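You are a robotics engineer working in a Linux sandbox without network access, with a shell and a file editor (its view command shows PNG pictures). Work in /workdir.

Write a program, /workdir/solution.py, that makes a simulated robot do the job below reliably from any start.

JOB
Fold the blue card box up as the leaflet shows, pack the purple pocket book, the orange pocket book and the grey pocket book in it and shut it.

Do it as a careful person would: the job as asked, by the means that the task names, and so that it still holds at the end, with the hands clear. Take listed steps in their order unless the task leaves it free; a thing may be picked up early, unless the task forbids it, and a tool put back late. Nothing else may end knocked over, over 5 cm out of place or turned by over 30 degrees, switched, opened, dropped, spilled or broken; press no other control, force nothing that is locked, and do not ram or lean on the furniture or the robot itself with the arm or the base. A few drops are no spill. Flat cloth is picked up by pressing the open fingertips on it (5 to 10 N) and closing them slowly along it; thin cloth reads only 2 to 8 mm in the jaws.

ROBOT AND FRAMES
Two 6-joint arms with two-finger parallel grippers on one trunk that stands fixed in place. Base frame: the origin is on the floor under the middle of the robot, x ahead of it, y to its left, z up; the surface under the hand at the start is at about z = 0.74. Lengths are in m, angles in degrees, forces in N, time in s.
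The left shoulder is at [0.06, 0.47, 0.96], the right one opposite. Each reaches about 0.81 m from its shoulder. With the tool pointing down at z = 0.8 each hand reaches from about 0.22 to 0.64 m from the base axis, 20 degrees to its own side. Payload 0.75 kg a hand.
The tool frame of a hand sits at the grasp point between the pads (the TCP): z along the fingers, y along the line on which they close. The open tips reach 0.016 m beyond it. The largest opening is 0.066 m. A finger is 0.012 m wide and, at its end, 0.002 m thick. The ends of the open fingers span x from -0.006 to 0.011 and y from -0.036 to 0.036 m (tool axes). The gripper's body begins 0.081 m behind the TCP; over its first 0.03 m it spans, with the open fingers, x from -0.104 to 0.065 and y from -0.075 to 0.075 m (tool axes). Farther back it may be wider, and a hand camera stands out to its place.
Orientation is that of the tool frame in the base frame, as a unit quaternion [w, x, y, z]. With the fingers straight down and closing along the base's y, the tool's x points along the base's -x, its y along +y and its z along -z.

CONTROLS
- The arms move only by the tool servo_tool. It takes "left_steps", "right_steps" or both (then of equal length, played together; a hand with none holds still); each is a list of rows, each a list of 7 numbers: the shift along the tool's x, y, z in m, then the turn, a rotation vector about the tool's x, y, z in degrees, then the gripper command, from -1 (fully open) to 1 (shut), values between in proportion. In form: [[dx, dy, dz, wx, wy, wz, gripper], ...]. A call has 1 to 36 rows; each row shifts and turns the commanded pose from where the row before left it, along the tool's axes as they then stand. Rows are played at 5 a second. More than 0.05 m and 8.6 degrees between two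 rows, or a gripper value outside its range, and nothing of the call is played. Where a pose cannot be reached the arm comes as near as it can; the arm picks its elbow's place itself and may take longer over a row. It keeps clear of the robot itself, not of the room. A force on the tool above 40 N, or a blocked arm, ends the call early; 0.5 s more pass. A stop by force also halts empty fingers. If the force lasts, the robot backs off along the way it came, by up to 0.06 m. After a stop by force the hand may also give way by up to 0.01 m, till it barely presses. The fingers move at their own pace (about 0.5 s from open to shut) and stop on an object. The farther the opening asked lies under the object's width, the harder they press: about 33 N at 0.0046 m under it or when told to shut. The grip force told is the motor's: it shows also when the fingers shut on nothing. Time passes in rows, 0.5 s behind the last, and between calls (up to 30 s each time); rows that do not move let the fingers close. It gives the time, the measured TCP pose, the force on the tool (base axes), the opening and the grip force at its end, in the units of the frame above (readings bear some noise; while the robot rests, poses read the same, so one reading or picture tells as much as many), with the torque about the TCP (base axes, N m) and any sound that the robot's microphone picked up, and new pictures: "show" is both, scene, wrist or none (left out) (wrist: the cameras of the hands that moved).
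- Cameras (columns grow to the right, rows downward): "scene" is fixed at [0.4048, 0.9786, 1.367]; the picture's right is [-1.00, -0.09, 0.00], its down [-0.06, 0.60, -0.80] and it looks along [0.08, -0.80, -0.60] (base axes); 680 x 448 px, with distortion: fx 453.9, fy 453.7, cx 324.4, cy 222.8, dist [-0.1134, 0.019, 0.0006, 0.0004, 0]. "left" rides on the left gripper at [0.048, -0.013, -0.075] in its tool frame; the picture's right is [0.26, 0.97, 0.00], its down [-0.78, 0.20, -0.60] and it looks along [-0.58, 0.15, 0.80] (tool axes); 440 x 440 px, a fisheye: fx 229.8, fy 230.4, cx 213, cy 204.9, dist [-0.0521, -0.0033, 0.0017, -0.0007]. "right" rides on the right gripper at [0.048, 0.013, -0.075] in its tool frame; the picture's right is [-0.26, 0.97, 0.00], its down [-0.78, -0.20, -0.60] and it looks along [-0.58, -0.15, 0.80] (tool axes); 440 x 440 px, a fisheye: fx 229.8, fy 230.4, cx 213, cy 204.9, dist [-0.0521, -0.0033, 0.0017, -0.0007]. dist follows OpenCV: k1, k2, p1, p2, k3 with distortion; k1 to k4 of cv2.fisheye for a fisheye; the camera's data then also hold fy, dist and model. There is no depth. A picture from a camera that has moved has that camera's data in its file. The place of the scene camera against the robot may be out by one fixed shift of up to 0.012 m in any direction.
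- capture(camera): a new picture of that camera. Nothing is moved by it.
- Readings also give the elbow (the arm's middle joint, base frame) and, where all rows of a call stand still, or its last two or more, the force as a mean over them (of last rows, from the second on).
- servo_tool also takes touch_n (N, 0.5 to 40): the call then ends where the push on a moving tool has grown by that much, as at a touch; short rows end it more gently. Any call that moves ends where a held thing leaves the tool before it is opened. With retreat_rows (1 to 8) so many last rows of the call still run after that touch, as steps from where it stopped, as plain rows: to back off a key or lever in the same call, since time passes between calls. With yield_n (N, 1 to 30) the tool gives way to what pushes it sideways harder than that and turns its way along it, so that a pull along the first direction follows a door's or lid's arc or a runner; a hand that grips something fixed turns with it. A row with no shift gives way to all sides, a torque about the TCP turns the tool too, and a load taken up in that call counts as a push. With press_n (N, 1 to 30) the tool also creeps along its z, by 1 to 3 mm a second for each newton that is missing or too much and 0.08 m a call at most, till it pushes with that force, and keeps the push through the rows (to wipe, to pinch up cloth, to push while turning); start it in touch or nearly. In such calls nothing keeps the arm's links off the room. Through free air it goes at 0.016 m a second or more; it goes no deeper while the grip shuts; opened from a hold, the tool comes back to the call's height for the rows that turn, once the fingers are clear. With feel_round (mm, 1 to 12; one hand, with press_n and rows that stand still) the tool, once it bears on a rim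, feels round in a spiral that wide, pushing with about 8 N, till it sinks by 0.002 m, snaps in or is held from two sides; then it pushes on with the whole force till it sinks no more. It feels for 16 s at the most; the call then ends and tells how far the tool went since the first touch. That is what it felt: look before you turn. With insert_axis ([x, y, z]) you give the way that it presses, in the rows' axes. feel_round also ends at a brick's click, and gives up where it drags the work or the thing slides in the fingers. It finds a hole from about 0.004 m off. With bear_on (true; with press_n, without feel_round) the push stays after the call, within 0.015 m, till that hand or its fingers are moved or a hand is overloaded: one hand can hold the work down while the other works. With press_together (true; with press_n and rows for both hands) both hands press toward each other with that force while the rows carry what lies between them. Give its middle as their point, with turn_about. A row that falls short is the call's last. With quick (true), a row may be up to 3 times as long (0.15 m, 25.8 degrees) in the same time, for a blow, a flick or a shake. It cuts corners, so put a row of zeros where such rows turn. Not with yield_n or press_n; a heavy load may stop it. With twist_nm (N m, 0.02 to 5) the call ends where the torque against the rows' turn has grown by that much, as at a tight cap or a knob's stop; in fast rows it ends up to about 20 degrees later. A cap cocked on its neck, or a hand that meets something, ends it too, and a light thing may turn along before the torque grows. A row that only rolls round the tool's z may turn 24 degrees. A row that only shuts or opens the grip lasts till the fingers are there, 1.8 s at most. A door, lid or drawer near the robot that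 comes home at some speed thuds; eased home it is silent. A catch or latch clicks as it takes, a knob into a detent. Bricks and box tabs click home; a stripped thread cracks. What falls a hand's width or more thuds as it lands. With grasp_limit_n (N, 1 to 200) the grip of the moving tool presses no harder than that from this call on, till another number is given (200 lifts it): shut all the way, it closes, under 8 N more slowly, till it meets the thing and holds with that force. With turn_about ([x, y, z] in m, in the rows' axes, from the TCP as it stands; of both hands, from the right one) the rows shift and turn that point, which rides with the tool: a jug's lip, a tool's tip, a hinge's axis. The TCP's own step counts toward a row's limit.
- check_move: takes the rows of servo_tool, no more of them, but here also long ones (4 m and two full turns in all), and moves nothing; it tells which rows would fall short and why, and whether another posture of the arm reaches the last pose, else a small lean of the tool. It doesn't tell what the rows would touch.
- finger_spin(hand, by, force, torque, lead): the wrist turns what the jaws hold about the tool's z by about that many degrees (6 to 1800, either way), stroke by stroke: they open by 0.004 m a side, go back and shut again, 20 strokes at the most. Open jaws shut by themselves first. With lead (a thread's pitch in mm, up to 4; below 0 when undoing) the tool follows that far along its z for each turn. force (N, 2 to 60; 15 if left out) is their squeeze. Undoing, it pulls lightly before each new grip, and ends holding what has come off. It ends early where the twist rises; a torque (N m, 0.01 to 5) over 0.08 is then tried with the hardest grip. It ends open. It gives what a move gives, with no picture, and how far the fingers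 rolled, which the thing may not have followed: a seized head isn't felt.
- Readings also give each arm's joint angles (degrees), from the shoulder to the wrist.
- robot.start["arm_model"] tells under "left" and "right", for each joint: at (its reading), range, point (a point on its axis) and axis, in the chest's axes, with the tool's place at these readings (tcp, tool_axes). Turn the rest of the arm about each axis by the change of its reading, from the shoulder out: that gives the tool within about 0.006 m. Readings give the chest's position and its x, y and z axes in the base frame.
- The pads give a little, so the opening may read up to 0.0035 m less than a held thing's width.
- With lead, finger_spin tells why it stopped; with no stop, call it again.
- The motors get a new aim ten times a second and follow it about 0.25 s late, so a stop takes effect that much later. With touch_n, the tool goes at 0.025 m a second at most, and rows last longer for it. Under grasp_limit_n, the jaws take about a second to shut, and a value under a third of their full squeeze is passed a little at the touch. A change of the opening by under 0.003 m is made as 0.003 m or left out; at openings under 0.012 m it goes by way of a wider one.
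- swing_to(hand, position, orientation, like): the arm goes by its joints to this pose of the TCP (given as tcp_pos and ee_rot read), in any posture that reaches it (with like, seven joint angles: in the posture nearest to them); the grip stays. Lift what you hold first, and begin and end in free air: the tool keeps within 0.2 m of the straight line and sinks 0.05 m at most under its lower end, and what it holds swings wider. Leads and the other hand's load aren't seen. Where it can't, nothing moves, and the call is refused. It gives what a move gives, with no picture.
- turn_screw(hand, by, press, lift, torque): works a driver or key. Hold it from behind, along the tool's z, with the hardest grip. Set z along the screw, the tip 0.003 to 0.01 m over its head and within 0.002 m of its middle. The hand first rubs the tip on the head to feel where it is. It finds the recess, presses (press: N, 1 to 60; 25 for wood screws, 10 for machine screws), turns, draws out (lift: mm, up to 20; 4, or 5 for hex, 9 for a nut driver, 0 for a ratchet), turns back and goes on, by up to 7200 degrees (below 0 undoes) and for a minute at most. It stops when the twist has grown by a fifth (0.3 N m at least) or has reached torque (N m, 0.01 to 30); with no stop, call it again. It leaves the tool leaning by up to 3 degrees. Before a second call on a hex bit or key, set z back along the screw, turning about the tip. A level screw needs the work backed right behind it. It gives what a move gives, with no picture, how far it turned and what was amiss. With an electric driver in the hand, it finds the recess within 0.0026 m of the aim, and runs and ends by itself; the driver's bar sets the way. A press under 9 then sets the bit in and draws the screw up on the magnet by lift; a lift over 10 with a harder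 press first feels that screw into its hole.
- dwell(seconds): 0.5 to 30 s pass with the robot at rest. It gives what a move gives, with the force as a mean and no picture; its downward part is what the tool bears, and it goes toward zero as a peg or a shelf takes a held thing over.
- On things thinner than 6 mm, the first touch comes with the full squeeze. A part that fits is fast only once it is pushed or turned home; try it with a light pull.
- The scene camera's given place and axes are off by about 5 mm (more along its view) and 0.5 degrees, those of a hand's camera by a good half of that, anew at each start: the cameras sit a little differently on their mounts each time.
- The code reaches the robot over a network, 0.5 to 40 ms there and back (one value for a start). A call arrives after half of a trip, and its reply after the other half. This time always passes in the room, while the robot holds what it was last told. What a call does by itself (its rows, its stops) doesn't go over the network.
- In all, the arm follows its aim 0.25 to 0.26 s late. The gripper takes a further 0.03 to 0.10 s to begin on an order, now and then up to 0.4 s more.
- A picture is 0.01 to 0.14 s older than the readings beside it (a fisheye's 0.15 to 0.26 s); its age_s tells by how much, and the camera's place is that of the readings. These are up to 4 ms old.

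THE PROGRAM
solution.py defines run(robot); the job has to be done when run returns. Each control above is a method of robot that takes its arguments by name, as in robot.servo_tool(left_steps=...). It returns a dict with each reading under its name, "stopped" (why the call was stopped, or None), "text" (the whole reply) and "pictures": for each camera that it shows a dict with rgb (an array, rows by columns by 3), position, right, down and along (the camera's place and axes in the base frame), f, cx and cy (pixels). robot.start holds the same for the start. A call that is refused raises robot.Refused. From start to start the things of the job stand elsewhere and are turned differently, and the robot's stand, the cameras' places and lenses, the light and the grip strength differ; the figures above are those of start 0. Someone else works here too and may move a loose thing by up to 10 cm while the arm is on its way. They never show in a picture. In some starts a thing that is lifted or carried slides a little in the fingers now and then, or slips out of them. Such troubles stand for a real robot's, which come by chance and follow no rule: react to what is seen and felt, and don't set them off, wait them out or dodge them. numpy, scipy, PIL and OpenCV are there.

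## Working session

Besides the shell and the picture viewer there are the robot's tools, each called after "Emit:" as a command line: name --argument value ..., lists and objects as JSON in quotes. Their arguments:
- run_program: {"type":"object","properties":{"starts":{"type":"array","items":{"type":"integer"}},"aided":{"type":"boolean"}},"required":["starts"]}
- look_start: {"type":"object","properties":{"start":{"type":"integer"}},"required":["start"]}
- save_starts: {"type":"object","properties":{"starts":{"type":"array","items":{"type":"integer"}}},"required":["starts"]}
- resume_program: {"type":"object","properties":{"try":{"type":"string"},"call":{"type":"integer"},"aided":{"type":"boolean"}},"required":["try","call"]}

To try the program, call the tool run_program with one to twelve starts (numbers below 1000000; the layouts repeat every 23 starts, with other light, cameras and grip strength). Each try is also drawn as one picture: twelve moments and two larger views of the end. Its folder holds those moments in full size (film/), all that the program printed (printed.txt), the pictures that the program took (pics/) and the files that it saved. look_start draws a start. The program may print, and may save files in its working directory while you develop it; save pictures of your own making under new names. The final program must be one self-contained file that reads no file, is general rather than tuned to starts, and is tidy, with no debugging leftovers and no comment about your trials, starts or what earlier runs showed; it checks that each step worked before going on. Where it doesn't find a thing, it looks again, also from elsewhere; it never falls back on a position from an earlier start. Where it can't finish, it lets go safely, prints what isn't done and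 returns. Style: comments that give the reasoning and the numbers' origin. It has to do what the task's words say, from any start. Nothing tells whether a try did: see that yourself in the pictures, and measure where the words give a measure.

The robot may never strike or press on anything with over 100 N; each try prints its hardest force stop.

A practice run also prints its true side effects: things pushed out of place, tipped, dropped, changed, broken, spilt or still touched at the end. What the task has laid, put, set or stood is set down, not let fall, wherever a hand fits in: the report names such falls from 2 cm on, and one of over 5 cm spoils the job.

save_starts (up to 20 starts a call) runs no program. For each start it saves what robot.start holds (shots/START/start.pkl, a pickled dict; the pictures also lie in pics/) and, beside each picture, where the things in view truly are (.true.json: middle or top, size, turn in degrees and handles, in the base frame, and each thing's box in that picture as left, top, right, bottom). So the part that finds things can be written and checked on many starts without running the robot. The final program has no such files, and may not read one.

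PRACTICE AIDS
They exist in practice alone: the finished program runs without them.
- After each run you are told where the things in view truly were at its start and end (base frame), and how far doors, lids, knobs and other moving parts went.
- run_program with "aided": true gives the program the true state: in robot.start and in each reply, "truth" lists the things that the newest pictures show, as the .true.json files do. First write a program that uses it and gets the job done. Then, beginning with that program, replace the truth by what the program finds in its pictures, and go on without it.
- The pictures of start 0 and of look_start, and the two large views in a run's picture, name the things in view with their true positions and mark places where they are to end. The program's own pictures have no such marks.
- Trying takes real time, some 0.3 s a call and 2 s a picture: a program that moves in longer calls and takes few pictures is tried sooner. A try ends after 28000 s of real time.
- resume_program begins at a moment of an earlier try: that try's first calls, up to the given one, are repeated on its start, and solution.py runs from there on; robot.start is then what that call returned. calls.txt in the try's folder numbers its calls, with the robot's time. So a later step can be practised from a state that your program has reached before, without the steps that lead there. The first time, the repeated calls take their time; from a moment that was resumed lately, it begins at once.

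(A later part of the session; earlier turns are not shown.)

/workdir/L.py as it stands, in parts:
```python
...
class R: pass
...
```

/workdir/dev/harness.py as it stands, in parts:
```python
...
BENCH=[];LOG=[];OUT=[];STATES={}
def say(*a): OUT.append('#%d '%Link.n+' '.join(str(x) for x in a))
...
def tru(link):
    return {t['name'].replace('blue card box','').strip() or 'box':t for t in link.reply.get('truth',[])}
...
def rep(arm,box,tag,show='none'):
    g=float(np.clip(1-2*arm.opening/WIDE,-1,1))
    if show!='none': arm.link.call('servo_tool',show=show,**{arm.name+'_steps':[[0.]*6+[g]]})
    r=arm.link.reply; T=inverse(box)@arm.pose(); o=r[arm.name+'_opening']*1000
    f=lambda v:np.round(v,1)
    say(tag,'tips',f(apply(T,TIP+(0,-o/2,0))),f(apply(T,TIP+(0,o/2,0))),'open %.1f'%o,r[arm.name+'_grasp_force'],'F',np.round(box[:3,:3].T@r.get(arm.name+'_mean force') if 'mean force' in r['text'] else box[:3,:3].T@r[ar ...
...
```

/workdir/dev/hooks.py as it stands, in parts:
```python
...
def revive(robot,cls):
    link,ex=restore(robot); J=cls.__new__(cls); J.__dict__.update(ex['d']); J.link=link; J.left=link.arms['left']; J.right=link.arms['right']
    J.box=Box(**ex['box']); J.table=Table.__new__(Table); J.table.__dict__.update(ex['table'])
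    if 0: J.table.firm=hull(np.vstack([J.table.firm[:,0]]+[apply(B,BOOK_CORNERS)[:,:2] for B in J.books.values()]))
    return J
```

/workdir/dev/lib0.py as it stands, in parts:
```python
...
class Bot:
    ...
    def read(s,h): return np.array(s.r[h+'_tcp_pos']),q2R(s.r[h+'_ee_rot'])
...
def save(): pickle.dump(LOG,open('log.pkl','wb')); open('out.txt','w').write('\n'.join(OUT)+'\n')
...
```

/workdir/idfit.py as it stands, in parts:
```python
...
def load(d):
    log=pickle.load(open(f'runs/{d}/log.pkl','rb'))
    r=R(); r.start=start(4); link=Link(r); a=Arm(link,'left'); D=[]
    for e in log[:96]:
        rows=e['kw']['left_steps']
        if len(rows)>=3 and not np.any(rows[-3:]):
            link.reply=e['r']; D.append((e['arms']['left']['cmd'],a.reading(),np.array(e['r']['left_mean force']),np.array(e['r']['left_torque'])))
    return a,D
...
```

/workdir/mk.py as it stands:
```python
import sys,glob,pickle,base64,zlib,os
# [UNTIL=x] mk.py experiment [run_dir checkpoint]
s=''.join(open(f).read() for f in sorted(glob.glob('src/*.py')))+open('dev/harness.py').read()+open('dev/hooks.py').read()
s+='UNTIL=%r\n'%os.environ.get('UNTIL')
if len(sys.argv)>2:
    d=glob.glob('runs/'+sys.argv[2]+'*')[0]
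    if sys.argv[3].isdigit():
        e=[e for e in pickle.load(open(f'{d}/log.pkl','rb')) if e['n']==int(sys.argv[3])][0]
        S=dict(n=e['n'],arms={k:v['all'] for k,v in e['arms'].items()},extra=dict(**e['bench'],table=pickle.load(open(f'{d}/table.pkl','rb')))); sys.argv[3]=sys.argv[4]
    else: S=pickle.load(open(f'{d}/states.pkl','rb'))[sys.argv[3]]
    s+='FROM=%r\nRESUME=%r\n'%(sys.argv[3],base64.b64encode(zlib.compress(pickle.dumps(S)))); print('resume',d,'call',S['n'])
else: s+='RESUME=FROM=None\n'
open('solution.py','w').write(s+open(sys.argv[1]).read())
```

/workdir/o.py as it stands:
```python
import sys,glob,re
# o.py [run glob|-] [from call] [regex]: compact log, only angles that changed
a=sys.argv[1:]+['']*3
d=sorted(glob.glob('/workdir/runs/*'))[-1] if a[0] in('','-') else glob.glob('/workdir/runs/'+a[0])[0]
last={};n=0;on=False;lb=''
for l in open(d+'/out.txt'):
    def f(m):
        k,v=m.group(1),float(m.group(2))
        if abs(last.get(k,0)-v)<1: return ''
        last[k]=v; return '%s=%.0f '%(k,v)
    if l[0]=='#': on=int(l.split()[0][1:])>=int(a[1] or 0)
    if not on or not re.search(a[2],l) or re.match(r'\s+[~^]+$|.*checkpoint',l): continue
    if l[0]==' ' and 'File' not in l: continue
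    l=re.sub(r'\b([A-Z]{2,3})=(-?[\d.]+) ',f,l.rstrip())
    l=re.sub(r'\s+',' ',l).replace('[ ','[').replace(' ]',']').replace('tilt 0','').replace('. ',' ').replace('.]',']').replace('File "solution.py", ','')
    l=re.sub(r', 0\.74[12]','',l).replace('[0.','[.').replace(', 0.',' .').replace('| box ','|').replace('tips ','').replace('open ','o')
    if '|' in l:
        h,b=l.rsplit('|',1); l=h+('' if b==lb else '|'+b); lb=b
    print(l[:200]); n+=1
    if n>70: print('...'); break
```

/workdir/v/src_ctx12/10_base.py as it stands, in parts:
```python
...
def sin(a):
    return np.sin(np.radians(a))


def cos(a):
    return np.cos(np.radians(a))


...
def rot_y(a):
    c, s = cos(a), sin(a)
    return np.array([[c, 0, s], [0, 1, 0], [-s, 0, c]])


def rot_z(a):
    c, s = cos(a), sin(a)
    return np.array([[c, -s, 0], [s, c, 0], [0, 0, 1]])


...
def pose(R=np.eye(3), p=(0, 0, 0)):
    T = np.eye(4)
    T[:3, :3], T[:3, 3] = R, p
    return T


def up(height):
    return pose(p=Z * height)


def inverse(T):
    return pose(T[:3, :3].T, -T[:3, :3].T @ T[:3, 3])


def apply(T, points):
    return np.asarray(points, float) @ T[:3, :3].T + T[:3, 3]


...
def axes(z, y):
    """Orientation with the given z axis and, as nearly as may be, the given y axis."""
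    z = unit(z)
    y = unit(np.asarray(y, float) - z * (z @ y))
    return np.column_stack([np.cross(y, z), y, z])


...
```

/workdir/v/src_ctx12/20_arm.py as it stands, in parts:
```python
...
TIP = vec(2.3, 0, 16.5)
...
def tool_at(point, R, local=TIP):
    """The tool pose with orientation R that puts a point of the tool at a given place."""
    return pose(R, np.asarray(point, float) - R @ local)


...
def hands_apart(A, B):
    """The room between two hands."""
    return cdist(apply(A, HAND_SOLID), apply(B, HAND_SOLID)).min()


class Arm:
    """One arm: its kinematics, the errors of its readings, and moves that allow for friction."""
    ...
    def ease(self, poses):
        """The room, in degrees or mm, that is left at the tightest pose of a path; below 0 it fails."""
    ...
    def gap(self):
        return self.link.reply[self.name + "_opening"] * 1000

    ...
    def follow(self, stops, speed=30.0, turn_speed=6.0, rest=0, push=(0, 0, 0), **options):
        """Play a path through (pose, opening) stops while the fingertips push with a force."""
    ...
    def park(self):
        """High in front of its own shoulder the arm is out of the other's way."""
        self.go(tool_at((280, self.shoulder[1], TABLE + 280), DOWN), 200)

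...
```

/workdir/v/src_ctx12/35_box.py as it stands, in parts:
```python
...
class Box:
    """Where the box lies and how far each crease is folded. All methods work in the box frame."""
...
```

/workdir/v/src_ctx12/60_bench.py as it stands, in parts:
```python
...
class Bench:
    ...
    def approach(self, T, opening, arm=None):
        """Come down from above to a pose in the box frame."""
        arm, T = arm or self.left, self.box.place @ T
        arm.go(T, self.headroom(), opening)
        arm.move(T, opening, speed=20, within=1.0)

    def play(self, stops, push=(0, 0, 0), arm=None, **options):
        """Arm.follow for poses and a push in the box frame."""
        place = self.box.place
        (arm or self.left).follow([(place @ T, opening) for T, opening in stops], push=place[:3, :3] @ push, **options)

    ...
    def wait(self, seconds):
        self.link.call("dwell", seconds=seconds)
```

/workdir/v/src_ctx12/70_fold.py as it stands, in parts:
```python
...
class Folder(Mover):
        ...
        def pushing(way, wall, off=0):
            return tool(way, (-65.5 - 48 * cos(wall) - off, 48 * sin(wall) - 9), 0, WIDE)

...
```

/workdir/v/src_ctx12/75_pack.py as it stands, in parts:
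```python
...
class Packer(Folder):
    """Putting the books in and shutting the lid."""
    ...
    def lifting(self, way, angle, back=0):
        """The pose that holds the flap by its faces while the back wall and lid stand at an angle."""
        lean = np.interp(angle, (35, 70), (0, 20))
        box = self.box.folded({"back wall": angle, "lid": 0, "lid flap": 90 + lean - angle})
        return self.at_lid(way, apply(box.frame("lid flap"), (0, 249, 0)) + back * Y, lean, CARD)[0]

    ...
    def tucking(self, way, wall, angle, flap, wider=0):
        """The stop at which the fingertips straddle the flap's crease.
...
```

```bash
cd /workdir && for s in 0 8 11 12 19 21; do echo == $s; grep -E "checkpoint" runs/086_start$s/out.txt | awk '{printf "%s %s; ", $1,$3}'; echo; tail -3 runs/086_start$s/out.txt | cut -c1-150; done; python3 o.py 086_start21 900; cat tc.py
```

```text
== 0
#54 found; #129 left; #220 right; #220 sides; #308 ears; #495 front; #610 rolled; #649 locked; #834 packed; #989 flap; 
    raise Failed("the box does not look as it should")
<run_path>.Failed: the box does not look as it should

== 8
#55 found; #162 right; #294 left; #294 sides; #442 ears; #612 front; #668 rolled; #680 locked; 
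    raise Failed("a book lies out of reach")
<run_path>.Failed: a book lies out of reach

== 11
#55 found; #220 left; #287 right; #287 sides; #399 ears; #535 front; #718 rolled; #730 locked; #909 packed; #1087 flap; 
    raise Failed("the box cannot be brought within reach")
<run_path>.Failed: the box cannot be brought within reach

== 12
#55 found; #120 left; #209 right; #209 sides; #281 ears; #446 front; 
    raise Failed("the box cannot be brought within reach")
<run_path>.Failed: the box cannot be brought within reach

== 19
#55 found; #202 left; #315 right; #315 sides; #404 ears; #621 front; #682 rolled; #725 locked; #925 packed; #1097 flap; 
    raise Failed("the box does not look as it should")
<run_path>.Failed: the box does not look as it should

== 21
#54 found; #150 right; #269 left; #269 sides; #363 ears; #497 front; #573 rolled; #612 locked; #740 packed; #922 flap; 
    raise Failed("the box does not look as it should")
<run_path>.Failed: the box does not look as it should

#902 see 0.98 144 err [-1.9 1.2] 0.1 iw+2 fl-2 LS=90 RS=91 LBE=88 RBE=87 WT=92 IW=88 FL=52 LW=91 RW=94 |[.254 .218] -97 
#913 lid flap top 15 d=35 O=36.5 [-37.5 1.2 1.1] [4.8 1.4 12] o43.7 0.0 F [11 -6 13] FL=87 |[.252 .218] -97 
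#914 closed g=104 end=33.6 [-37.5 1.1 1.1] [-4.4 1.1 9.9] o34.3 2.2 F [11 -3 15] FL=105 
#922 see 0.98 142 err [-2.3 0.9] 0.1 iw+2 fl-2 FL=61 
#922 slide [330.9 191.39] -74
#937 see 0.97 175 err [-1.6 2.1] 0.3 iw+2 LFE=90 RFE=90 FW=89 |[.325 .19] -75 
#947 hold [92.6 -58.2 50.2] [92.6 -58.2 50.2] o0.0 20.9 F [6 -2 24] WT=94 IW=85 
#956 grip [72.9 229.6 24.2] [72.9 231.6 24.2] o2.0 26.1 F [5 7 -0] FL=88 |[.326 .19] -76 
#958 lift [68.4 120.9 180.3] [68.4 122.8 181] o2.0 26.0 F [6 6 1] BW=54 LID=12 FL=42 |[.324 .192 .745] -75 tilt 3
#962 behind [72.7 158.9 57.6] [72.5 224.4 57.4] o65.5 0.0 F [0 1 2] BW=25 LID=0 FL=60 |[.325 .191] -76 tilt 1
#964 push [72.2 -67.3 116.4] [72.3 -1.4 116.8] o65.9 0.6 F [1 1 3] RBE=90 BW=90 LID=44 
#966 over [72.5 -50.9 131.2] [73.1 -4.3 115.5] o49.1 0.1 F [-3 -3 2] LID=46 |[.325 .192] -76 tilt 1
#967 tuck 147 [72.1 -56.5 108.7] [72.2 -11.5 104.1] o45.2 0.0 F [7 4 -0] LID=54 FL=63 
#968 tuck 149 [72.6 -53.2 99.1] [72.3 -10.8 102] o42.5 1.1 F [4 1 1] BW=89 LID=59 FL=77 |[.325 .192] -76 
#969 tuck 151 [72.6 -46.9 92.5] [72 -8.1 101.4] o39.8 0.9 F [5 -1 1] BW=83 LID=66 FL=86 |[.325 .191] -76 
#970 tuck 152 -0.3 [72.8 -45.9 84.1] [72.7 -12.7 96.7] o35.5 1.0 F [1 -4 6] LID=69 FL=98 
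#971 tuck 154 0.5 [72.7 -45 79.2] [72.8 -15.8 94.2] o32.8 1.4 F [1 -3 5] BW=84 LID=70 FL=104 RW=93 
#972 tuck 156 1.3 [72.9 -45.8 74.6] [72.9 -17.2 90.6] o32.8 0.9 F [1 -4 4] LID=72 FL=106 
#973 tuck 160 1.6 [72.6 -47.4 66.5] [72.7 -19.9 84.3] o32.8 0.6 F [2 -4 4] BW=85 LID=76 
#974 tuck 162 1.6 [72.7 -48.3 62.7] [72.7 -21.2 81.3] o32.8 1.2 F [2 -3 4] LID=77 
#975 tuck 164 1.1 [72.7 -48.9 59.2] [72.7 -22.1 78.1] o32.8 1.2 F [1 -3 4] LID=79 RW=92 
#976 tuck 167 1.1 [72.3 -50.9 59.6] [72.3 -19.5 73.5] o34.3 2.4 F [-2 -5 -0] FL=101 
#977 tuck 170 2.4 [72.1 -53.6 58.7] [72.4 -20.6 67.9] o34.3 2.7 F [-4 -5 0] BW=86 LID=83 FL=93 
#979 free [78 -73.9 71.7] [77.4 -26 71.4] o48.0 0.0 F [3 1 5] WT=92 IW=87 BW=87 LID=93 FL=86 |[.327 .127 .76] -73 tilt 10
#980 the lid is stuck
#992 see -86.28 0 err [-598.1 132.3] 3.7 rbe-2 wt+2 iw-2 rw+2 WT=88 IW=92 |[.322, -0.483 .901] -84 tilt 65
#992 see 0.00 0 err [-561 304.5] -82.3 rbe-2 wt+2 iw-2 bw-39 lid-45 fl-24 rw+2 
#995 see -77.80 0 err [-662.5 40] 11.1 rbe-2 wt+2 iw-2 fl-24 rw+2 |[.321, -0.483 .901] -83 tilt 65
#995 see 0.00 0 err [-675.7 -70.7] -8.9 rbe-2 wt+2 iw-2 rw+2 
#998 see -85.20 0 err [-664.3 44] 8.8 rbe-2 wt+2 iw-2 rw+2 |[.321, -0.483 .9] -83 tilt 65
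#998 see -1.32 0 err [-750 -88.4] 24.8 rbe-2 wt+2 iw-2 bw-3 lid-41 fl-24 rw+2 
#998 Traceback (most recent call last):
 line 2054, in run
 line 2112, in main
 line 1992, in shut
 line 1164, in see
<run_path>.Failed: the box does not look as it should

# tc.py run a-b: both hands in the program's box frame
exec(open('L.py').read()); import sys
d=glob.glob('runs/'+sys.argv[1])[0]; LOG=pickle.load(open(d+'/log.pkl','rb')); link=R(); link.reply={}
rng=[tuple(map(int,a.split('-'))) for a in sys.argv[2:]]
for e in LOG:
    link.reply={**link.reply,**e['r']}
    if any(a<=e['n']<=b for a,b in rng):
        nm='right' if 'right_steps' in e['kw'] else 'left'
        arm=Arm.__new__(Arm); arm.__dict__.update(e['arms'][nm]['all']); arm.link=link
        B=e['bench']['box']['place']; T=inverse(B)@arm.pose(); t=tru(link); g=lambda k:round(t[k]['now']) if k in t else None
        print(e['n'],nm[0],len(e['kw'].get(nm+'_steps',[])),apply(T,TIP).round(),T[:3,2].round(2),'o%.1f'%arm.gap(),(B[:3,:3].T@link.reply[nm+'_contact_force']).round(),[g(k) for k in ('back wall','lid','lid flap')],'box' in t and (t['box']['centre'],t['box']['yaw']),(e['r'].get('stopped') or '')[:20])
```

```bash
cd /workdir && cat > ro.py <<'EOF'
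exec(open('L.py').read()); import sys
d=glob.glob('runs/'+sys.argv[1])[0]; LOG=pickle.load(open(d+'/log.pkl','rb')); link=R(); link.reply={}
rng=[tuple(map(int,a.split('-'))) for a in sys.argv[2:]]; last=None
for e in LOG:
    link.reply={**link.reply,**e['r']}
    if any(a<=e['n']<=b for a,b in rng):
        arm=Arm.__new__(Arm); arm.__dict__.update(e['arms']['right']['all']); arm.link=link
        B=e['bench']['box']['place']; T=inverse(B)@arm.pose()
        s='%s o%.1f g%.0f'%(apply(T,TIP).round(),arm.gap(),link.reply['right_grasp_force']//3*3)
        if s!=last: print(e['n'],'right_steps' in e['kw'],s,(B[:3,:3].T@link.reply['right_contact_force']).round())
        last=s
EOF
python3 ro.py 086_start21 944-990 | head -30; python3 o.py 086_start0 989 'hold|tuck 1[67]|free|stuck|home|arm' | cut -c1-150;  python3 o.py 086_start19 1097 'hold|tuck 1[67]|free|stuck|home|arm' | cut -c1-150; ls runs/086_start21/film | tail -4
```

```text
944 True [ 93. -59.  51.] o0.0 g18 [ 3. -5.  5.]
945 True [ 93. -58.  51.] o0.0 g18 [ 2. -1.  9.]
947 True [ 93. -58.  50.] o0.0 g18 [ 6. -2. 24.]
953 False [ 93. -58.  50.] o0.0 g21 [ 3. -2. 23.]
954 False [ 93. -58.  50.] o0.0 g18 [ 4. -2. 23.]
955 False [ 92. -58.  50.] o0.0 g21 [ 2. -2. 22.]
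956 False [ 93. -58.  50.] o0.0 g18 [ 2. -1. 22.]
957 False [ 91. -60.  50.] o0.0 g18 [ 2. -2. 23.]
960 False [ 91. -59.  50.] o0.0 g18 [-0. -0. 20.]
965 False [ 91. -60.  50.] o0.0 g18 [ 3. -4. 22.]
966 False [ 91. -59.  50.] o0.0 g18 [ 1.  0. 23.]
968 False [ 91. -59.  50.] o0.0 g21 [-0. -1. 21.]
969 False [ 91. -59.  50.] o0.0 g18 [-1.  1. 22.]
970 False [ 91. -59.  50.] o0.0 g21 [-1.  0. 21.]
971 False [ 91. -59.  50.] o0.0 g18 [-0.  1. 21.]
975 False [ 91. -59.  50.] o0.0 g21 [-1. -0. 21.]
976 False [ 92. -59.  50.] o0.0 g18 [ 1. -1. 21.]
978 False [ 91. -59.  50.] o0.0 g18 [ 3. -3. 23.]
979 True [146. -70.  84.] o0.0 g21 [ -9.   6. -11.]
980 False [149. -70.  83.] o0.0 g21 [ -8.   5. -15.]
981 False [148. -72.  83.] o0.0 g21 [ -5.   4. -11.]
982 False [154. -63.  87.] o0.0 g18 [-3.  3. -6.]
983 False [154. -63.  87.] o0.0 g21 [-3.  4. -7.]
984 True [154. -63.  87.] o0.0 g18 [-3.  3. -7.]
985 True [185. -61. 113.] o0.0 g21 [-4.  4. -6.]
986 True [186. -61. 197.] o0.0 g21 [ 0.  1. -7.]
987 False [186. -61. 197.] o0.0 g18 [-2.  1. -6.]
988 True [187. -61. 199.] o0.0 g18 [-1.  0. -6.]
989 True [ 631. -219.  274.] o0.0 g18 [ 1.  5. -1.]
990 False [ 631. -220.  273.] o0.0 g18 [ 0.  5. -1.]
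#1014 hold [92.8 -57.4 52.5] [92.8 -57.4 52.5] o0.0 5.7 F [2 0 22] LS=91 RS=90 LFE=90 RFE=90 LBE=87 RBE=88 FW=90 WT=95 IW=85 |[.328 .247] -74 
#1036 tuck 160 -0.4 [75 -46.8 67.3] [74.6 -19.2 85.3] o32.9 2.1 F [1 -3 4] RBE=89 BW=85 LID=76 FL=106 RW=90 |[.327 .248] -74 
#1037 tuck 162 -0.8 [75.1 -47.7 63.2] [74.8 -20.6 81.9] o32.9 1.0 F [2 -5 4] LID=78 
#1038 tuck 164 -1.4 [75.1 -48.8 59.8] [74.7 -22.1 79.1] o32.9 0.9 F [2 -3 3] LID=80 FL=104 
#1039 tuck 167 -0.9 [71.3 -51.5 58.7] [71.5 -21.4 72.8] o33.3 2.6 F [1 -5 -0] LID=81 FL=98 
#1040 tuck 170 -1.6 [69.4 -50.8 56.2] [69.8 -14.9 66.8] o37.4 4.6 F [-3 -5 4] BW=86 LID=84 FL=101 
#1042 free [81.8 -76.7 72.5] [82.9 -27.9 73] o48.8 1.6 F [3 -2 6] LID=86 FL=91 |[.317 .19 .751] -70 tilt 4
#1043 the lid is stuck
#1109 hold [92.5 -59.9 48.9] [92.5 -59.9 48.9] o0.0 16.8 F [-3 4 18] LS=91 RS=90 LFE=90 RFE=90 LBE=87 RBE=88 FW=89 WT=93 IW=86 RW=89 |[.335 .244] -74 
#1131 tuck 160 -3.0 [70.9 -45.8 67.1] [70.6 -19 85.1] o32.3 1.0 F [2 -4 4] RBE=89 BW=85 LID=75 FL=109 RW=88 |[.333 .244] -74 
#1132 tuck 162 -3.0 [70.4 -46.5 63.2] [70 -20.4 81.8] o32.0 0.7 F [2 -3 4] LID=76 
#1133 tuck 164 -3.0 [70.3 -47 59.2] [69.9 -21.3 78.3] o32.0 0.8 F [1 -4 4] LID=78 
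#1134 tuck 167 -2.5 [70.7 -51.5 58.1] [70.6 -21 72.6] o33.8 2.0 F [-2 -3 -0] LID=80 FL=98 
#1135 tuck 170 -1.7 [71.6 -53 59.1] [71.7 -17.6 69.9] o37.0 1.2 F [-1 -4 -0] BW=86 LID=82 FL=93 
#1137 free [73.8 -73.8 68.1] [73.8 -25.5 68.2] o48.3 0.4 F [0 -2 5] BW=87 LID=94 FL=86 |[.343 .179 .758] -71 tilt 9
#1139 the lid is stuck
08_970s.png
09_1194s.png
10_1471s.png
11_1732s.png
```

```bash
cd /workdir && python3 -c "
from PIL import Image
im=Image.open('runs/086_start21/film.png'); print(im.size)
im=Image.open('runs/086_start21/film/11_1732s.png'); print(im.size)
im=Image.open('runs/086_start21/film.png'); w,h=im.size; im.crop((0,int(h*0.6),w,h)).save('v/a.png')
"; ls runs/086_start21/; grep -n '^97[6-9]\|^98[0-2]' runs/086_start21/calls.txt | cut -c1-200
```

```text
(1280, 1000)
(640, 400)
calls.txt
film
film.png
log.pkl
out.txt
pics
printed.txt
solution.py
states.pkl
table.pkl
976:976 1689.8 s servo_tool
977:977 1690.9 s servo_tool
978:978 1692.6 s servo_tool
979:979 1695.2 s servo_tool
980:980 1696.3 s servo_tool
981:981 1697.2 s servo_tool
982:982 1698.2 s servo_tool
```

View /workdir/v/a.png

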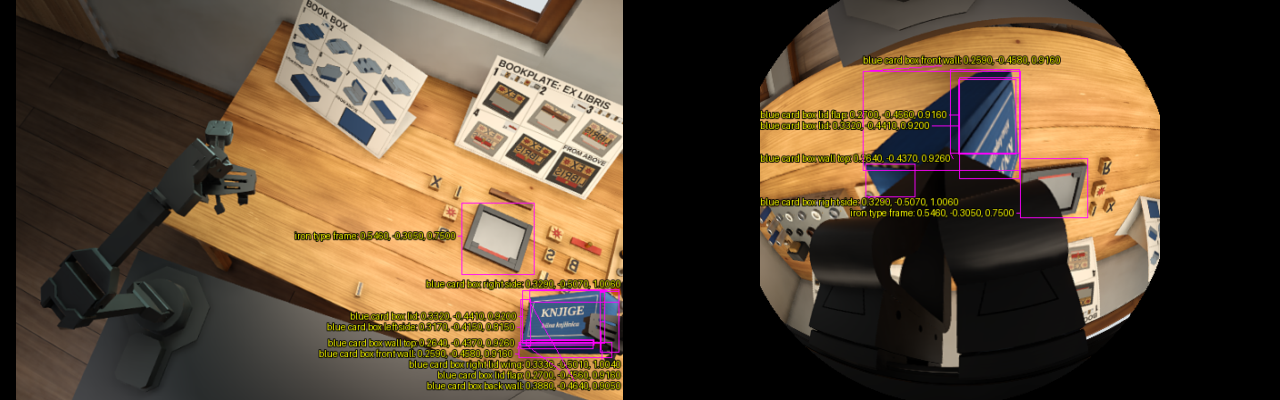

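```bash
cd /workdir && python3 o.py 086_start11 535 'hold|push|lean|over|shut|ease|ridge|arm|finger|SOUND' | head -42 | cut -c1-140; echo; python3 o.py 086_start11 730 'arm|carry|stuck|free|slide|book' | cut -c1-150; cat st.py | head -20
```

```text
#681 hold [92.1 24.1 47.6] [92.1 24.1 47.6] o0.0 17.8 F [5 -0 20] RS=92 RFE=88 LBE=88 RBE=87 FW=47 WT=81 |[.373 .213] -100 
#688 push [36.1 -66.5 39.5] [36.9 -0.5 39.9] o66.0 0.2 F [-5 -10 3] LS=92 LFE=90 RFE=90 FW=88 WT=77 
#689 lean [34.7 -67.6 38.7] [34.4 -18.2 82.5] o66.0 0.1 F [2 -3 2] FW=84 WT=75 
#690 over [33.3 -66.9 39] [33.1 -26.6 75] o54.0 0.3 F [1 -1 4] FW=85 
#696 shut [33.7 -64.8 4.5] [33.8 -39.6 3.2] o25.2 26.6 F [4 6 -7] FW=89 WT=96 IW=63 |[.374 .213] -100 
#697 shut [33.8 -65 4.8] [33.8 -40.7 4.5] o24.3 25.1 F [6 10 -10] WT=94 IW=66 |[.373 .213] -100 
#698 shut [33.8 -65.4 5.2] [33.6 -41.4 5.7] o24.0 23.7 F [6 9 -9] WT=93 IW=68 |[.373 .214 .743] -100 tilt 1
#699 shut [33.6 -64.9 5.1] [33.4 -46.3 6.1] o18.6 21.0 F [5 6 -6] WT=80 IW=88 
#700 shut [33.7 -64.7 5.5] [33.6 -51.9 6.6] o12.9 24.3 F [5 7 -8] WT=71 IW=103 
#701 shut [31.4 -65.5 9.7] [31.4 -53.2 9.9] o12.3 22.4 F [-4 -2 -4] IW=104 |[.373 .216 .748] -100 tilt 4
#703 shut [33.7 -58.8 3.7] [33.8 -50.4 3.3] o8.4 29.0 F [4 4 0] FW=90 IW=109 |[.381 .213] -102 
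#704 ease [34 -61.9 4.9] [34 -53.5 5] o8.4 29.1 F [6 11 -1] |[.377 .214 .744] -101 tilt 1
#705 ease [34.1 -62.4 4.9] [34.1 -53.7 4.9] o8.7 17.7 F [5 9 -0] IW=108 |[.376 .215 .744] -101 tilt 1
#706 ease [34 -62.8 5] [34 -54.1 5.1] o8.7 15.0 F [6 9 0] WT=73 
#707 ease [34 -63.4 5] [34.1 -54.4 5.1] o9.0 9.2 F [5 8 -0] WT=74 IW=106 
#708 ease [34.3 -63.6 5.1] [34.3 -54.6 5.2] o9.0 9.8 F [5 7 -0] WT=76 IW=105 |[.375 .215 .744] -101 tilt 2
#709 SOUND heard: click, click
#725 ridge [33.1 -57.6 50.9] [-32.6 -58 50.8] o65.7 0.2 F [1 2 22] RS=90 WT=91 IW=88 |[.375 .214] -101 
#1112 hold [93.1 -59.8 51.1] [93.1 -59.8 51.1] o0.0 16.9 F [4 -2 23] LS=91 |[.335 .23] -81 
#1129 push [74.1 -68.1 117.3] [74.1 -2.1 117.5] o66.0 0.2 F [-1 1 4] RBE=90 WT=95 IW=84 BW=90 LID=44 FL=56 RW=91 |[.333 .231] -81 
#1131 over [72.8 -50.5 132.9] [72.8 -3.7 114.9] o50.1 0.0 F [-3 -4 1] LID=46 LW=90 
#1162 the left arm was stopped in row 4 (left hand): the force on the tool passed its limit at 50 N (the readings are from after the stop); 
#1173 the left arm was stopped in row 4 (left hand): the force on the tool passed its limit at 60 N (the readings are from after the stop); 
#1185 the left arm was stopped in row 4 (left hand): the force on the tool passed its limit at 49 N (the readings are from after the stop); 
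#1196 the left arm was stopped in row 4 (left hand): the force on the tool passed its limit at 47 N (the readings are from after the stop); 
#1208 the left arm was stopped in row 4 (left hand): the force on the tool passed its limit at 48 N (the readings are from after the stop); 
#1222 the left arm was stopped in row 4 (left hand): the force on the tool passed its limit at 46 N (the readings are from after the stop); 
#1232 the left arm was stopped in row 4 (left hand): the force on the tool passed its limit at 52 N (the readings are from after the stop); 
#1243 the left arm was stopped in row 4 (left hand): the force on the tool passed its limit at 48 N (the readings are from after the stop); 
#1252 the left arm was stopped in row 4 (left hand): the force on the tool passed its limit at 52 N (the readings are from after the stop); 
 line 1990, in shut
 line 1671, in hold

#745 carry left gap 54.3 h 40 1 tilt [-6 15]
#765 carry left gap 53.4 h 40 4 tilt [0 0]
#788 carry right gap 53.1 h 40 1 tilt [0 0]
#827 carry left gap 53.1 h 40 4 tilt [0 0]
#863 carry right gap 53.1 h 40 1 tilt [0 0]
#883 carry left gap 53.1 h 40 4 tilt [0 0]
#909 slide [310.92 246.14] -101
#1087 slide [335.91 230.69] -79
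#1144 free [85.4 -78.9 75.9] [86.1 -30.3 76.3] o48.6 1.3 F [7 -2 13] RS=90 LFE=90 RFE=90 RBE=89 FW=89 WT=95 IW=84 BW=87 LID=88 FL=99 RW=88 |[.297 .179
#1145 the lid is stuck
#1156 slide [359.7 109.56] -89
#1162 the left arm was stopped in row 4 (left hand): the force on the tool passed its limit at 50 N (the readings are from after the stop); the comman
#1168 slide [345.8 103.21] -89
#1173 the left arm was stopped in row 4 (left hand): the force on the tool passed its limit at 60 N (the readings are from after the stop); the comman
#1179 slide [346.99 96.31] -88
#1185 the left arm was stopped in row 4 (left hand): the force on the tool passed its limit at 49 N (the readings are from after the stop); the comman
#1191 slide [349.99 88.33] -88
#1196 the left arm was stopped in row 4 (left hand): the force on the tool passed its limit at 47 N (the readings are from after the stop); the comman
#1203 slide [357.03 76.27] -88
#1208 the left arm was stopped in row 4 (left hand): the force on the tool passed its limit at 48 N (the readings are from after the stop); the comman
#1215 slide [357.05 68.98] -88
#1222 the left arm was stopped in row 4 (left hand): the force on the tool passed its limit at 46 N (the readings are from after the stop); the comman
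#1228 slide [345.7 72.44] -88
#1232 the left arm was stopped in row 4 (left hand): the force on the tool passed its limit at 52 N (the readings are from after the stop); the comman
#1239 slide [350.99 72.92] -88
#1243 the left arm was stopped in row 4 (left hand): the force on the tool passed its limit at 48 N (the readings are from after the stop); the comman
#1249 slide [357.87 54.32] -96
#1252 the left arm was stopped in row 4 (left hand): the force on the tool passed its limit at 52 N (the readings are from after the stop); the comman
import sys,glob,re
# st.py first_run: one line a run
for d in sorted(glob.glob('/workdir/runs/*')):
    if int(d.split('/')[-1][:3])<int(sys.argv[1]): continue
    try: L=open(d+'/out.txt').read().split('\n')
    except OSError: print(d[14:],'no log'); continue
    cp=[l.split()[2]+l.split()[0] for l in L if 'checkpoint' in l]
    print(d[14:],*cp,'| stops',sum('arm was' in l or 'fell short' in l or 'missed' in l for l in L),'|',*[l[:150] for l in L if re.match(r'\S*(Error|Failed|Stopped|Refused)',l)])
```

```bash
cd /workdir && cat > /tmp/h.py <<'EOF'
exec(open('L.py').read()); import sys
for run,rng in (('086_start21',(945,999)),('086_start0',(1038,1061)),('086_start19',(1134,1158)),('086_start11',(1140,1152))):
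  d='runs/'+run; LOG=pickle.load(open(d+'/log.pkl','rb')); link=R(); link.reply={}; last=None; print(run)
  for e in LOG:
    link.reply={**link.reply,**e['r']}
    if rng[0]<=e['n']<=rng[1]:
        arm=Arm.__new__(Arm); arm.__dict__.update(e['arms']['right']['all']); arm.link=link
        t=tru(link); M={'left side':(-106.5,0,25),'right side':(106.5,0,25),'front wall':(0,-64,25),'wall top':(0,-60.7,49),'inner wall':(0,-58,25),'box':(0,0,0.75),'right front ear':(76,-60.8,25),'right back ear':(79,60.8,25)}
        if 'back wall' in t: a=t['back wall']['now']; M['back wall']=(0,64+24*cos(a),.75+24*sin(a))
        k=[n for n in M if n in t and n!='box']
        if len(k)<4: continue
        P=np.array([M[n] for n in k]); Q=np.array([t[n]['centre'] for n in k])*1000
        Rr=Rotation.align_vectors(Q-Q.mean(0),P-P.mean(0))[0].as_matrix(); B=pose(Rr,Q.mean(0)-Rr@P.mean(0)); T=inverse(B)@arm.pose()
        s=(apply(T,TIP),T[:3,2])
        if last is None or np.abs(s[0]-last[0]).max()>1.5 or np.abs(s[1]-last[1]).max()>.05: print(e['n'],s[0].round(),s[1].round(2),T[:3,1].round(2),len(k)); last=s
EOF
python3 /tmp/h.py
```

```text
086_start21
945 [ 91. -56.  51.] [-0.83  0.   -0.56] [-0.56  0.    0.83] 8
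979 [ 91. -56.  51.] [-0.91  0.   -0.41] [-0.41  0.03  0.91] 6
988 [ 91. -56.  52.] [-0.91  0.05 -0.41] [-0.42 -0.07  0.91] 7
989 [ 95. -55.  55.] [-0.9   0.05 -0.42] [-0.43 -0.06  0.9 ] 7
086_start0
1038 [ 94. -54.  52.] [-0.83  0.01 -0.56] [-0.56  0.04  0.83] 7
1045 [ 95. -55.  52.] [-0.9   0.05 -0.43] [-0.43  0.02  0.9 ] 6
1051 [ 95. -57.  53.] [-0.9   0.09 -0.43] [-0.43 -0.06  0.9 ] 7
1052 [ 96. -62.  53.] [-0.9   0.06 -0.43] [-0.43 -0.    0.9 ] 7
086_start19
1134 [ 92. -67.  48.] [-0.83  0.01 -0.56] [-0.56  0.02  0.83] 7
1137 [ 91. -67.  50.] [-0.9   0.03 -0.44] [-0.44  0.02  0.9 ] 7
1144 [ 91. -67.  50.] [-0.91  0.11 -0.4 ] [-0.42 -0.13  0.9 ] 7
1146 [ 91. -68.  49.] [-0.91  0.16 -0.38] [-0.41 -0.27  0.87] 6
1149 [ 95. -64.  50.] [-0.9   0.18 -0.39] [-0.43 -0.24  0.87] 7
1153 [ 95. -64.  50.] [-0.89  0.25 -0.37] [-0.42 -0.21  0.88] 7
1158 [ 94. -64.  50.] [-0.88  0.31 -0.36] [-0.43 -0.18  0.89] 7
086_start11
1140 [ 92. -57.  50.] [-0.83  0.   -0.55] [-0.55  0.02  0.83] 7
1144 [ 93. -57.  52.] [-0.81  0.28 -0.52] [-0.56 -0.1   0.82] 7
1150 [ 93. -58.  53.] [-0.83  0.4  -0.38] [-0.53 -0.38  0.76] 6
1151 [ 72.  58. 200.] [-0.82 -0.12 -0.56] [-0.55 -0.07  0.83] 5
1152 [ 72.  57. 202.] [-0.82 -0.12 -0.55] [-0.55 -0.07  0.83] 7
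```

```bash
cd /workdir && cat > /tmp/h2.py <<'EOF'
exec(open('L.py').read())
J=Packer.__new__(Packer); J.box=Box(np.eye(4))
def poses(way): return [J.lifting(way,0), J.lifting(way, 70), J.pushing(way, 90)[0],J.pushing(way, 138)[0], J.tucking(way, 88, 138, 45,20)[0], J.tucking(way, 84, 152, 96)[0],J.tucking(way, 85, 164, 96)[0],J.tucking(way, 86, 170, 95)[0],J.pushing(way,170,3,48)[0]]
for lean in (56,45,40,35,30):
  for s in (-1,1):
    print(lean,s,[[int(min(hands_apart(T,tool_at((97,-61,51),rot_z(h)@rot_y(lean)@axes(-Z,s*X))) for T in poses(w))) for h in (-40,-20,0,20)] for w in (1,-1)])
EOF
python3 /tmp/h2.py
```

```text
56 -1 [[8, 9, 22, 22], [13, 25, 23, 22]]
56 1 [[8, 9, 22, 22], [13, 25, 23, 22]]
45 -1 [[3, 4, 9, 12], [7, 13, 23, 21]]
45 1 [[4, 2, 7, 10], [7, 13, 23, 21]]
40 -1 [[1, 3, 3, 6], [5, 8, 16, 16]]
40 1 [[1, 2, 3, 4], [5, 8, 16, 16]]
35 -1 [[2, 0, 1, 1], [2, 6, 7, 14]]
35 1 [[0, 1, 1, 3], [4, 3, 7, 14]]
30 -1 [[1, 1, 2, 2], [3, 1, 4, 8]]
30 1 [[1, 1, 1, 1], [2, 3, 4, 8]]
```

```bash
cd /workdir && cat > dev/x1.py <<'EOF'
def main(robot):
    J=revive(robot,Packer); BENCH.append(J); arm=J.right
    def state(): b=tru(J.link).get('box'); return b and (b['centre'],b['yaw'])
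    J.left.park()
    for lean,force,y in ((35,20,-61),(45,20,-61),(45,20,-67),(45,20,-57),(45,28,-63),(50,20,-63),(50,20,-59),(56,8,-62),(56,13,-62),(56,20,-62)):
        H=tool_at((95,y,52),rot_y(lean)@axes(-Z,-X))
        J.approach(up(9)@H,0,arm); J.play([(H,0)],arm=arm,speed=3)
        for share in (0.3,0.6,1): J.play([(pose(p=-1.5*share*X)@H,0)],-force*share*Z,arm=arm)
        J.rep('hold %d %d'%(lean,force),arm=arm)
        for f in (-4,4,-4,0): J.play([(pose(p=-1.5*X)@H,0)],-force*Z+f*Y,arm=arm,rest=5)
        J.wait(15)
        J.rep('held',arm=arm)
        here=arm.here(); arm.follow([(up(3)@here,None),(up(12)@here,None)],speed=5,rest=2)
        J.rep('lifted',arm=arm)
        s=state()
        if s and s[0][2]>0.7435:
            arm.follow([(here,None)],speed=3)
            arm.follow([(here,20)],rest=3); arm.follow([(up(12)@here,None)],speed=5,rest=2); J.rep('opened',arm=arm)
            break
EOF
python3 mk.py dev/x1.py 086_start21 937 flap; grep -n "def rep" -A14 dev/*.py | head -24 | cut -c1-220
```

```text
resume runs/086_start21 call 937
dev/e5.py:1:def rep(arm,box,tag,show='both'):
dev/e5.py-2-    g=float(np.clip(1-2*arm.opening/WIDE,-1,1))
dev/e5.py-3-    arm.link.call('servo_tool',show=show,**{arm.name+'_steps':[[0.]*6+[g]]})
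dev/e5.py-4-    r=arm.link.reply; T=inverse(box)@arm.pose(); o=r[arm.name+'_opening']*1000
dev/e5.py-5-    say(tag,'tips',apply(T,TIP+(0,-o/2,0)),apply(T,TIP+(0,o/2,0)),'open %.1f'%o,r[arm.name+'_grasp_force'],'F',r[arm.name+'_contact_force'],angles(arm.link))
dev/e5.py-6-def main(robot):
dev/e5.py-7-    link=Link(robot); L=Arm(link,'left'); Rr=Arm(link,'right')
dev/e5.py-8-    _,box=match_blank(Camera(robot.start['pictures']['scene']),vec(430,50),vec(250,550),np.arange(0,360,4))
dev/e5.py-9-    box=survey(L,box); checkpoint('cal',link,box=box)
dev/e5.py-10-    # scoop under the left side (x=-154.8), pointing to +x
dev/e5.py-11-    a=38
dev/e5.py-12-    R=axes([cos(a),0,-sin(a)],[-sin(a),0,-cos(a)]); low=TIP+(0,34,0)
dev/e5.py-13-    P=lambda x,z: box@tool_at((x,0,z),R,low)
dev/e5.py-14-    L.move(P(-165,40),66); L.move(P(-165,6),within=1); rep(L,box,'above')
dev/e5.py-15-    for z in (3,1,0,-1,-2): L.follow([(P(-165,z),None)],rest=1); rep(L,box,'z%g'%z,'none')
--
dev/harness.py:39:def rep(arm,box,tag,show='none'):
dev/harness.py-40-    g=float(np.clip(1-2*arm.opening/WIDE,-1,1))
dev/harness.py-41-    if show!='none': arm.link.call('servo_tool',show=show,**{arm.name+'_steps':[[0.]*6+[g]]})
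dev/harness.py-42-    r=arm.link.reply; T=inverse(box)@arm.pose(); o=r[arm.name+'_opening']*1000
dev/harness.py-43-    f=lambda v:np.round(v,1)
dev/harness.py-44-    say(tag,'tips',f(apply(T,TIP+(0,-o/2,0))),f(apply(T,TIP+(0,o/2,0))),'open %.1f'%o,r[arm.name+'_grasp_force'],'F',np.round(box[:3,:3].T@r.get(arm.name+'_mean force') if 'mean force' in r['text'] else
dev/harness.py-45-def tbox(link,box,ref):
dev/harness.py-46-    t=tru(link)['box']; return on_table(*(box[:2,3]+np.array(t['centre'][:2])*1000-ref),yaw_of(box))
```

Emit:
resume_program --try "086_start21" --call 937 --aided true

```text
start 21: the program ran to its end; ended at 1690 s after 32 calls; force stops 0; side effects: book box roll is still touched; picture: runs/087_start21/film.png
truly, at the start (base frame, m): blue card box middle [0.499, 0.335, 0.741], turned 107.0 degrees; purple pocket book middle [0.458, -0.039, 0.748], turned 88.0 degrees; blue card box inside top [0.497, 0.335, 0.743], turned 107.0 degrees; orange pocket book middle [0.578, 0.107, 0.748], turned 177.0 degrees; grey pocket book middle [0.358, -0.144, 0.748], turned 144.0 degrees; blue card box back wall middle [0.414, 0.31, 0.741], turned to -0.0 degrees (shut 90.0, open 0.0); blue card box right back ear middle [0.377, 0.435, 0.741], turned to 0.0 degrees (shut 90.0, open 0.0); blue card box lid middle [0.335, 0.286, 0.741], turned to 0.0 degrees (shut 90.0, open 0.0); blue card box right side middle [0.461, 0.46, 0.741], turned to 0.0 degrees (shut 90.0, open 0.0); blue card box front wall middle [0.583, 0.361, 0.741], turned to -0.0 degrees (shut 90.0, open 0.0); blue card box right lid wing middle [0.297, 0.399, 0.741], turned to 0.0 degrees (shut 90.0, open 0.0); blue card box left back ear middle [0.452, 0.185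, 0.741], turned to 0.0 degrees (shut 90.0, open 0.0); blue card box left side middle [0.536, 0.21, 0.741], turned to 0.0 degrees (shut 90.0, open 0.0); blue card box wall top middle [0.609, 0.369, 0.741], turned to -0.0 degrees (shut 90.0, open 0.0); blue card box right front ear middle [0.547, 0.486, 0.741], turned to -0.0 degrees (shut 90.0, open 0.0); blue card box left lid wing middle [0.367, 0.17, 0.741], turned to 0.0 degrees (shut 90.0, open 0.0)
truly, at the end (base frame, m): blue card box middle [0.324, 0.181, 0.744], turned -75.0 degrees; purple pocket book middle [0.319, 0.24, 0.753], turned -75.0 degrees; blue card box inside top [0.325, 0.182, 0.745], turned -75.0 degrees; orange pocket book middle [0.347, 0.126, 0.755], turned -76.0 degrees; grey pocket book middle [0.333, 0.184, 0.754], turned -76.0 degrees; blue card box right side middle [0.351, 0.079, 0.771], turned to 91.0 degrees (shut 90.0, open 0.0); letter i block middle [0.282, 0.028, 0.752], turned -88.0 degrees; blue card box wall top middle [0.264, 0.167, 0.792], turned to 94.6 degrees (shut 90.0, open 0.0); blue card box inner wall middle [0.268, 0.167, 0.768], turned to 84.5 degrees (shut 90.0, open 0.0); blue card box front wall middle [0.261, 0.165, 0.768], turned to 89.4 degrees (shut 90.0, open 0.0); blue card box right back ear middle [0.404, 0.121, 0.769], turned to 87.4 degrees (shut 90.0, open 0.0); blue card box back wall middle [0.409, 0.204, 0.744], turned to -0.0 degrees (shut 90.0, open 0.0); blue card box left back ear middle [0.363, 0.274, 0.766], turned to 88.1 degrees (shut 90.0, open 0.0); blue card box left side middle [0.296, 0.285, 0.766], turned to 90.5 degrees (shut 90.0, open 0.0); blue card box right lid wing middle [0.518, 0.129, 0.764], turned to 94.0 degrees (shut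 90.0, open 0.0); blue card box lid middle [0.489, 0.225, 0.744], turned to -0.1 degrees (shut 90.0, open 0.0)
truly, parts that move: blue card box back wall turns from 90 (shut) to 0 (open) degrees: -0 at the start, -0.7 to 1.5 on the way, -0 at the end; blue card box right back ear turns from 90 (shut) to 0 (open) degrees: 0 at the start, -63.2 to 151.1 on the way, 87.4 at the end; blue card box lid turns from 90 (shut) to 0 (open) degrees: 0 at the start, -0.1 to 0.3 on the way, -0.1 at the end; blue card box right side turns from 90 (shut) to 0 (open) degrees: 0 at the start, 0 to 156.2 on the way, 91 at the end; blue card box front wall turns from 90 (shut) to 0 (open) degrees: -0 at the start, -0.1 to 90.5 on the way, 89.4 at the end; blue card box right lid wing turns from 90 (shut) to 0 (open) degrees: 0 at the start, 0 to 159.5 on the way, 94 at the end; blue card box left back ear turns from 90 (shut) to 0 (open) degrees: 0 at the start, -70.3 to 152.2 on the way, 88.1 at the end; blue card box left side turns from 90 (shut) to 0 (open) degrees: 0 at the start, 0 to 158.4 on the way, 90.5 at the end
```

```bash
cd /workdir && python3 o.py - 0 | sed -E 's/\[[^]]*\] (\[[^]]*\] o)/\1/' | cut -c1-120
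```

```text
#949 hold 35 20 [96 -61.1 50.3] o0.0 20.1 F [0 -0 18] LS=90 RS=91 LFE=90 RFE=90 LBE=88 RBE=87 FW=89 WT=92 IW=87 |[.325 .
#954 held [96.2 -61.8 49.8] o0.0 20.7 F [1 -0 18] WT=94 IW=85 |[.325 .19] -76 
#955 lifted [92.4 -61.1 65.5] o0.0 20.4 F [-2 1 -4] 
#960 hold 45 20 [95.2 -59.9 49.9] o0.0 20.4 F [3 -2 18] 
#965 held [95.1 -60.7 49.8] o0.0 20.7 F [4 -4 20] 
#966 lifted [94.9 -61.8 61.7] o0.0 20.7 F [-6 6 -6] |[.324 .187 .748] -75 tilt 3
#969 opened [86.9 -64.1 69.7] o20.3 0.0 F [-6 6 -6] |[.324 .181 .744] -75 tilt 1
```

```bash
cd /workdir && cat > dev/x1.py <<'EOF'
def main(robot):
    J=revive(robot,Packer); BENCH.append(J); arm=J.right
    def state(): b=tru(J.link).get('box'); return b and (b['centre'],b['yaw'])
    J.left.park()
    for lean,force,y,d,h in ((76,20,-61,12,0),(76,20,-66,12,0),(76,20,-58,12,0),(76,26,-62,18,0),(76,26,-62,6,0),(76,22,-62,12,20),(76,22,-62,12,-20),(72,22,-62,12,0),(76,22,-62,2,0),(76,22,-62,26,0),(68,22,-62,12,0)):
        H=tool_at((106,y,50.5),rot_z(h)@rot_y(lean)@axes(-Z,-X),TIP+(0,-2-0.45*d,-d))
        e=arm.ease([J.box.place@H])
        if e<2: say('ease',e); continue
        J.approach(up(9)@H,0,arm); J.play([(H,0)],arm=arm,speed=3)
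        for share in (0.3,0.6,1): J.play([(H,0)],-force*share*Z,arm=arm)
        J.rep('hold %d %d %d e%d'%(lean,force,d,e),arm=arm)
        for f in (-4,4,-4,0): J.play([(H,0)],-force*Z+f*Y,arm=arm,rest=5)
        J.wait(15)
        J.rep('held',arm=arm)
        here=arm.here(); arm.follow([(up(3)@here,None),(up(12)@here,None)],speed=5,rest=2)
        J.rep('lifted',arm=arm)
        s=state()
        if s and s[0][2]>0.7435: break
EOF
python3 mk.py dev/x1.py 086_start21 937 flap
```

```text
resume runs/086_start21 call 937
```

Emit:
resume_program --try "086_start21" --call 937 --aided true

```text
start 21: the program ran to its end; ended at 1779 s after 73 calls; force stops 0; side effects: book box roll is still touched; book box right side is still touched; picture: runs/088_start21/film.png
truly, at the start (base frame, m): blue card box middle [0.499, 0.335, 0.741], turned 107.0 degrees; purple pocket book middle [0.458, -0.039, 0.748], turned 88.0 degrees; blue card box inside top [0.497, 0.335, 0.743], turned 107.0 degrees; orange pocket book middle [0.578, 0.107, 0.748], turned 177.0 degrees; grey pocket book middle [0.358, -0.144, 0.748], turned 144.0 degrees; blue card box back wall middle [0.414, 0.31, 0.741], turned to -0.0 degrees (shut 90.0, open 0.0); blue card box right back ear middle [0.377, 0.435, 0.741], turned to 0.0 degrees (shut 90.0, open 0.0); blue card box lid middle [0.335, 0.286, 0.741], turned to 0.0 degrees (shut 90.0, open 0.0); blue card box right side middle [0.461, 0.46, 0.741], turned to 0.0 degrees (shut 90.0, open 0.0); blue card box front wall middle [0.583, 0.361, 0.741], turned to -0.0 degrees (shut 90.0, open 0.0); blue card box right lid wing middle [0.297, 0.399, 0.741], turned to 0.0 degrees (shut 90.0, open 0.0); blue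 card box left back ear middle [0.452, 0.185, 0.741], turned to 0.0 degrees (shut 90.0, open 0.0); blue card box left side middle [0.536, 0.21, 0.741], turned to 0.0 degrees (shut 90.0, open 0.0); blue card box wall top middle [0.609, 0.369, 0.741], turned to -0.0 degrees (shut 90.0, open 0.0); blue card box right front ear middle [0.547, 0.486, 0.741], turned to -0.0 degrees (shut 90.0, open 0.0); blue card box left lid wing middle [0.367, 0.17, 0.741], turned to 0.0 degrees (shut 90.0, open 0.0)
truly, at the end (base frame, m): blue card box middle [0.325, 0.183, 0.748], turned -76.0 degrees; purple pocket book middle [0.321, 0.242, 0.754], turned -75.0 degrees; blue card box inside top [0.327, 0.184, 0.749], turned -76.0 degrees; orange pocket book middle [0.348, 0.127, 0.761], turned -77.0 degrees; grey pocket book middle [0.334, 0.186, 0.758], turned -76.0 degrees; blue card box right side middle [0.351, 0.082, 0.778], turned to 91.0 degrees (shut 90.0, open 0.0); letter i block middle [0.282, 0.028, 0.752], turned -88.0 degrees; blue card box wall top middle [0.265, 0.171, 0.795], turned to 92.5 degrees (shut 90.0, open 0.0); blue card box inner wall middle [0.269, 0.171, 0.772], turned to 86.7 degrees (shut 90.0, open 0.0); blue card box front wall middle [0.262, 0.169, 0.772], turned to 89.4 degrees (shut 90.0, open 0.0); blue card box right back ear middle [0.404, 0.123, 0.776], turned to 87.3 degrees (shut 90.0, open 0.0); blue card box back wall middle [0.411, 0.205, 0.748], turned to -0.2 degrees (shut 90.0, open 0.0); blue card box left back ear middle [0.365, 0.277, 0.767], turned to 88.1 degrees (shut 90.0, open 0.0); blue card box right lid wing middle [0.518, 0.13, 0.771], turned to 93.9 degrees (shut 90.0, open 0.0); blue card box left side middle [0.299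, 0.288, 0.766], turned to 90.5 degrees (shut 90.0, open 0.0); blue card box lid middle [0.491, 0.226, 0.747], turned to 0.1 degrees (shut 90.0, open 0.0)
truly, parts that move: blue card box back wall turns from 90 (shut) to 0 (open) degrees: -0 at the start, -0.2 to -0 on the way, -0.2 at the end; blue card box right back ear turns from 90 (shut) to 0 (open) degrees: 0 at the start, 0 to 87.4 on the way, 87.3 at the end; blue card box lid turns from 90 (shut) to 0 (open) degrees: 0 at the start, 0 to 0.1 on the way, 0.1 at the end; blue card box right side turns from 90 (shut) to 0 (open) degrees: 0 at the start, 0 to 91 on the way, 91 at the end; blue card box front wall turns from 90 (shut) to 0 (open) degrees: -0 at the start, -0 to 90.6 on the way, 89.4 at the end; blue card box right lid wing turns from 90 (shut) to 0 (open) degrees: 0 at the start, 0 to 94 on the way, 93.9 at the end; blue card box left back ear turns from 90 (shut) to 0 (open) degrees: 0 at the start, 0 to 88.1 on the way, 88.1 at the end; blue card box left side turns from 90 (shut) to 0 (open) degrees: 0 at the start, 0 to 90.5 on the way, 90.5 at the end
```

```bash
cd /workdir && python3 o.py - 0 | sed -E 's/\[[^]]*\] (\[[^]]*\]) o0.0 [0-9.]*/\1/' | cut -c1-120
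```

```text
#949 hold 76 20 12 e15 [94 -59.9 51.7] F [1 1 19] LS=90 RS=91 LBE=88 RBE=87 FW=90 WT=92 IW=87 RW=94 |[.325 .19] -75 
#954 held [93.7 -59.1 51.3] F [3 -3 21] |[.326 .19] -76 
#955 lifted [91.1 -60.8 66.4] F [-4 5 -5] 
#964 hold 76 20 12 e15 [92.4 -66.7 51.7] F [3 -1 20] 
#969 held [92.4 -66.9 51.7] F [1 -1 20] 
#970 lifted [91.8 -67.4 65.9] F [-3 5 -5] |[.325 .189] -76 
#975 hold 76 20 12 e14 [93.5 -56.8 51.3] F [4 -4 21] WT=95 IW=84 
#980 held [93.5 -56.9 51.3] F [1 -2 20] 
#981 lifted [94.7 -57.8 65.6] F [-3 4 -5] |[.325 .188] -76 
#987 hold 76 26 18 e15 [86.5 -61.5 53] F [2 0 27] 
#992 held [86.5 -60.6 52.7] F [2 1 28] 
#993 lifted [85.1 -63.3 65.8] F [-4 5 -6] 
#1004 hold 76 26 6 e15 [99.6 -61.5 50.3] F [1 -2 26] WT=93 IW=86 
#1009 held [99.5 -61.7 50.3] F [1 -2 28] |[.326 .188] -76 
#1010 lifted [101.1 -63.1 62.3] F [-4 5 -8] |[.325 .183 .748] -76 tilt 3
```

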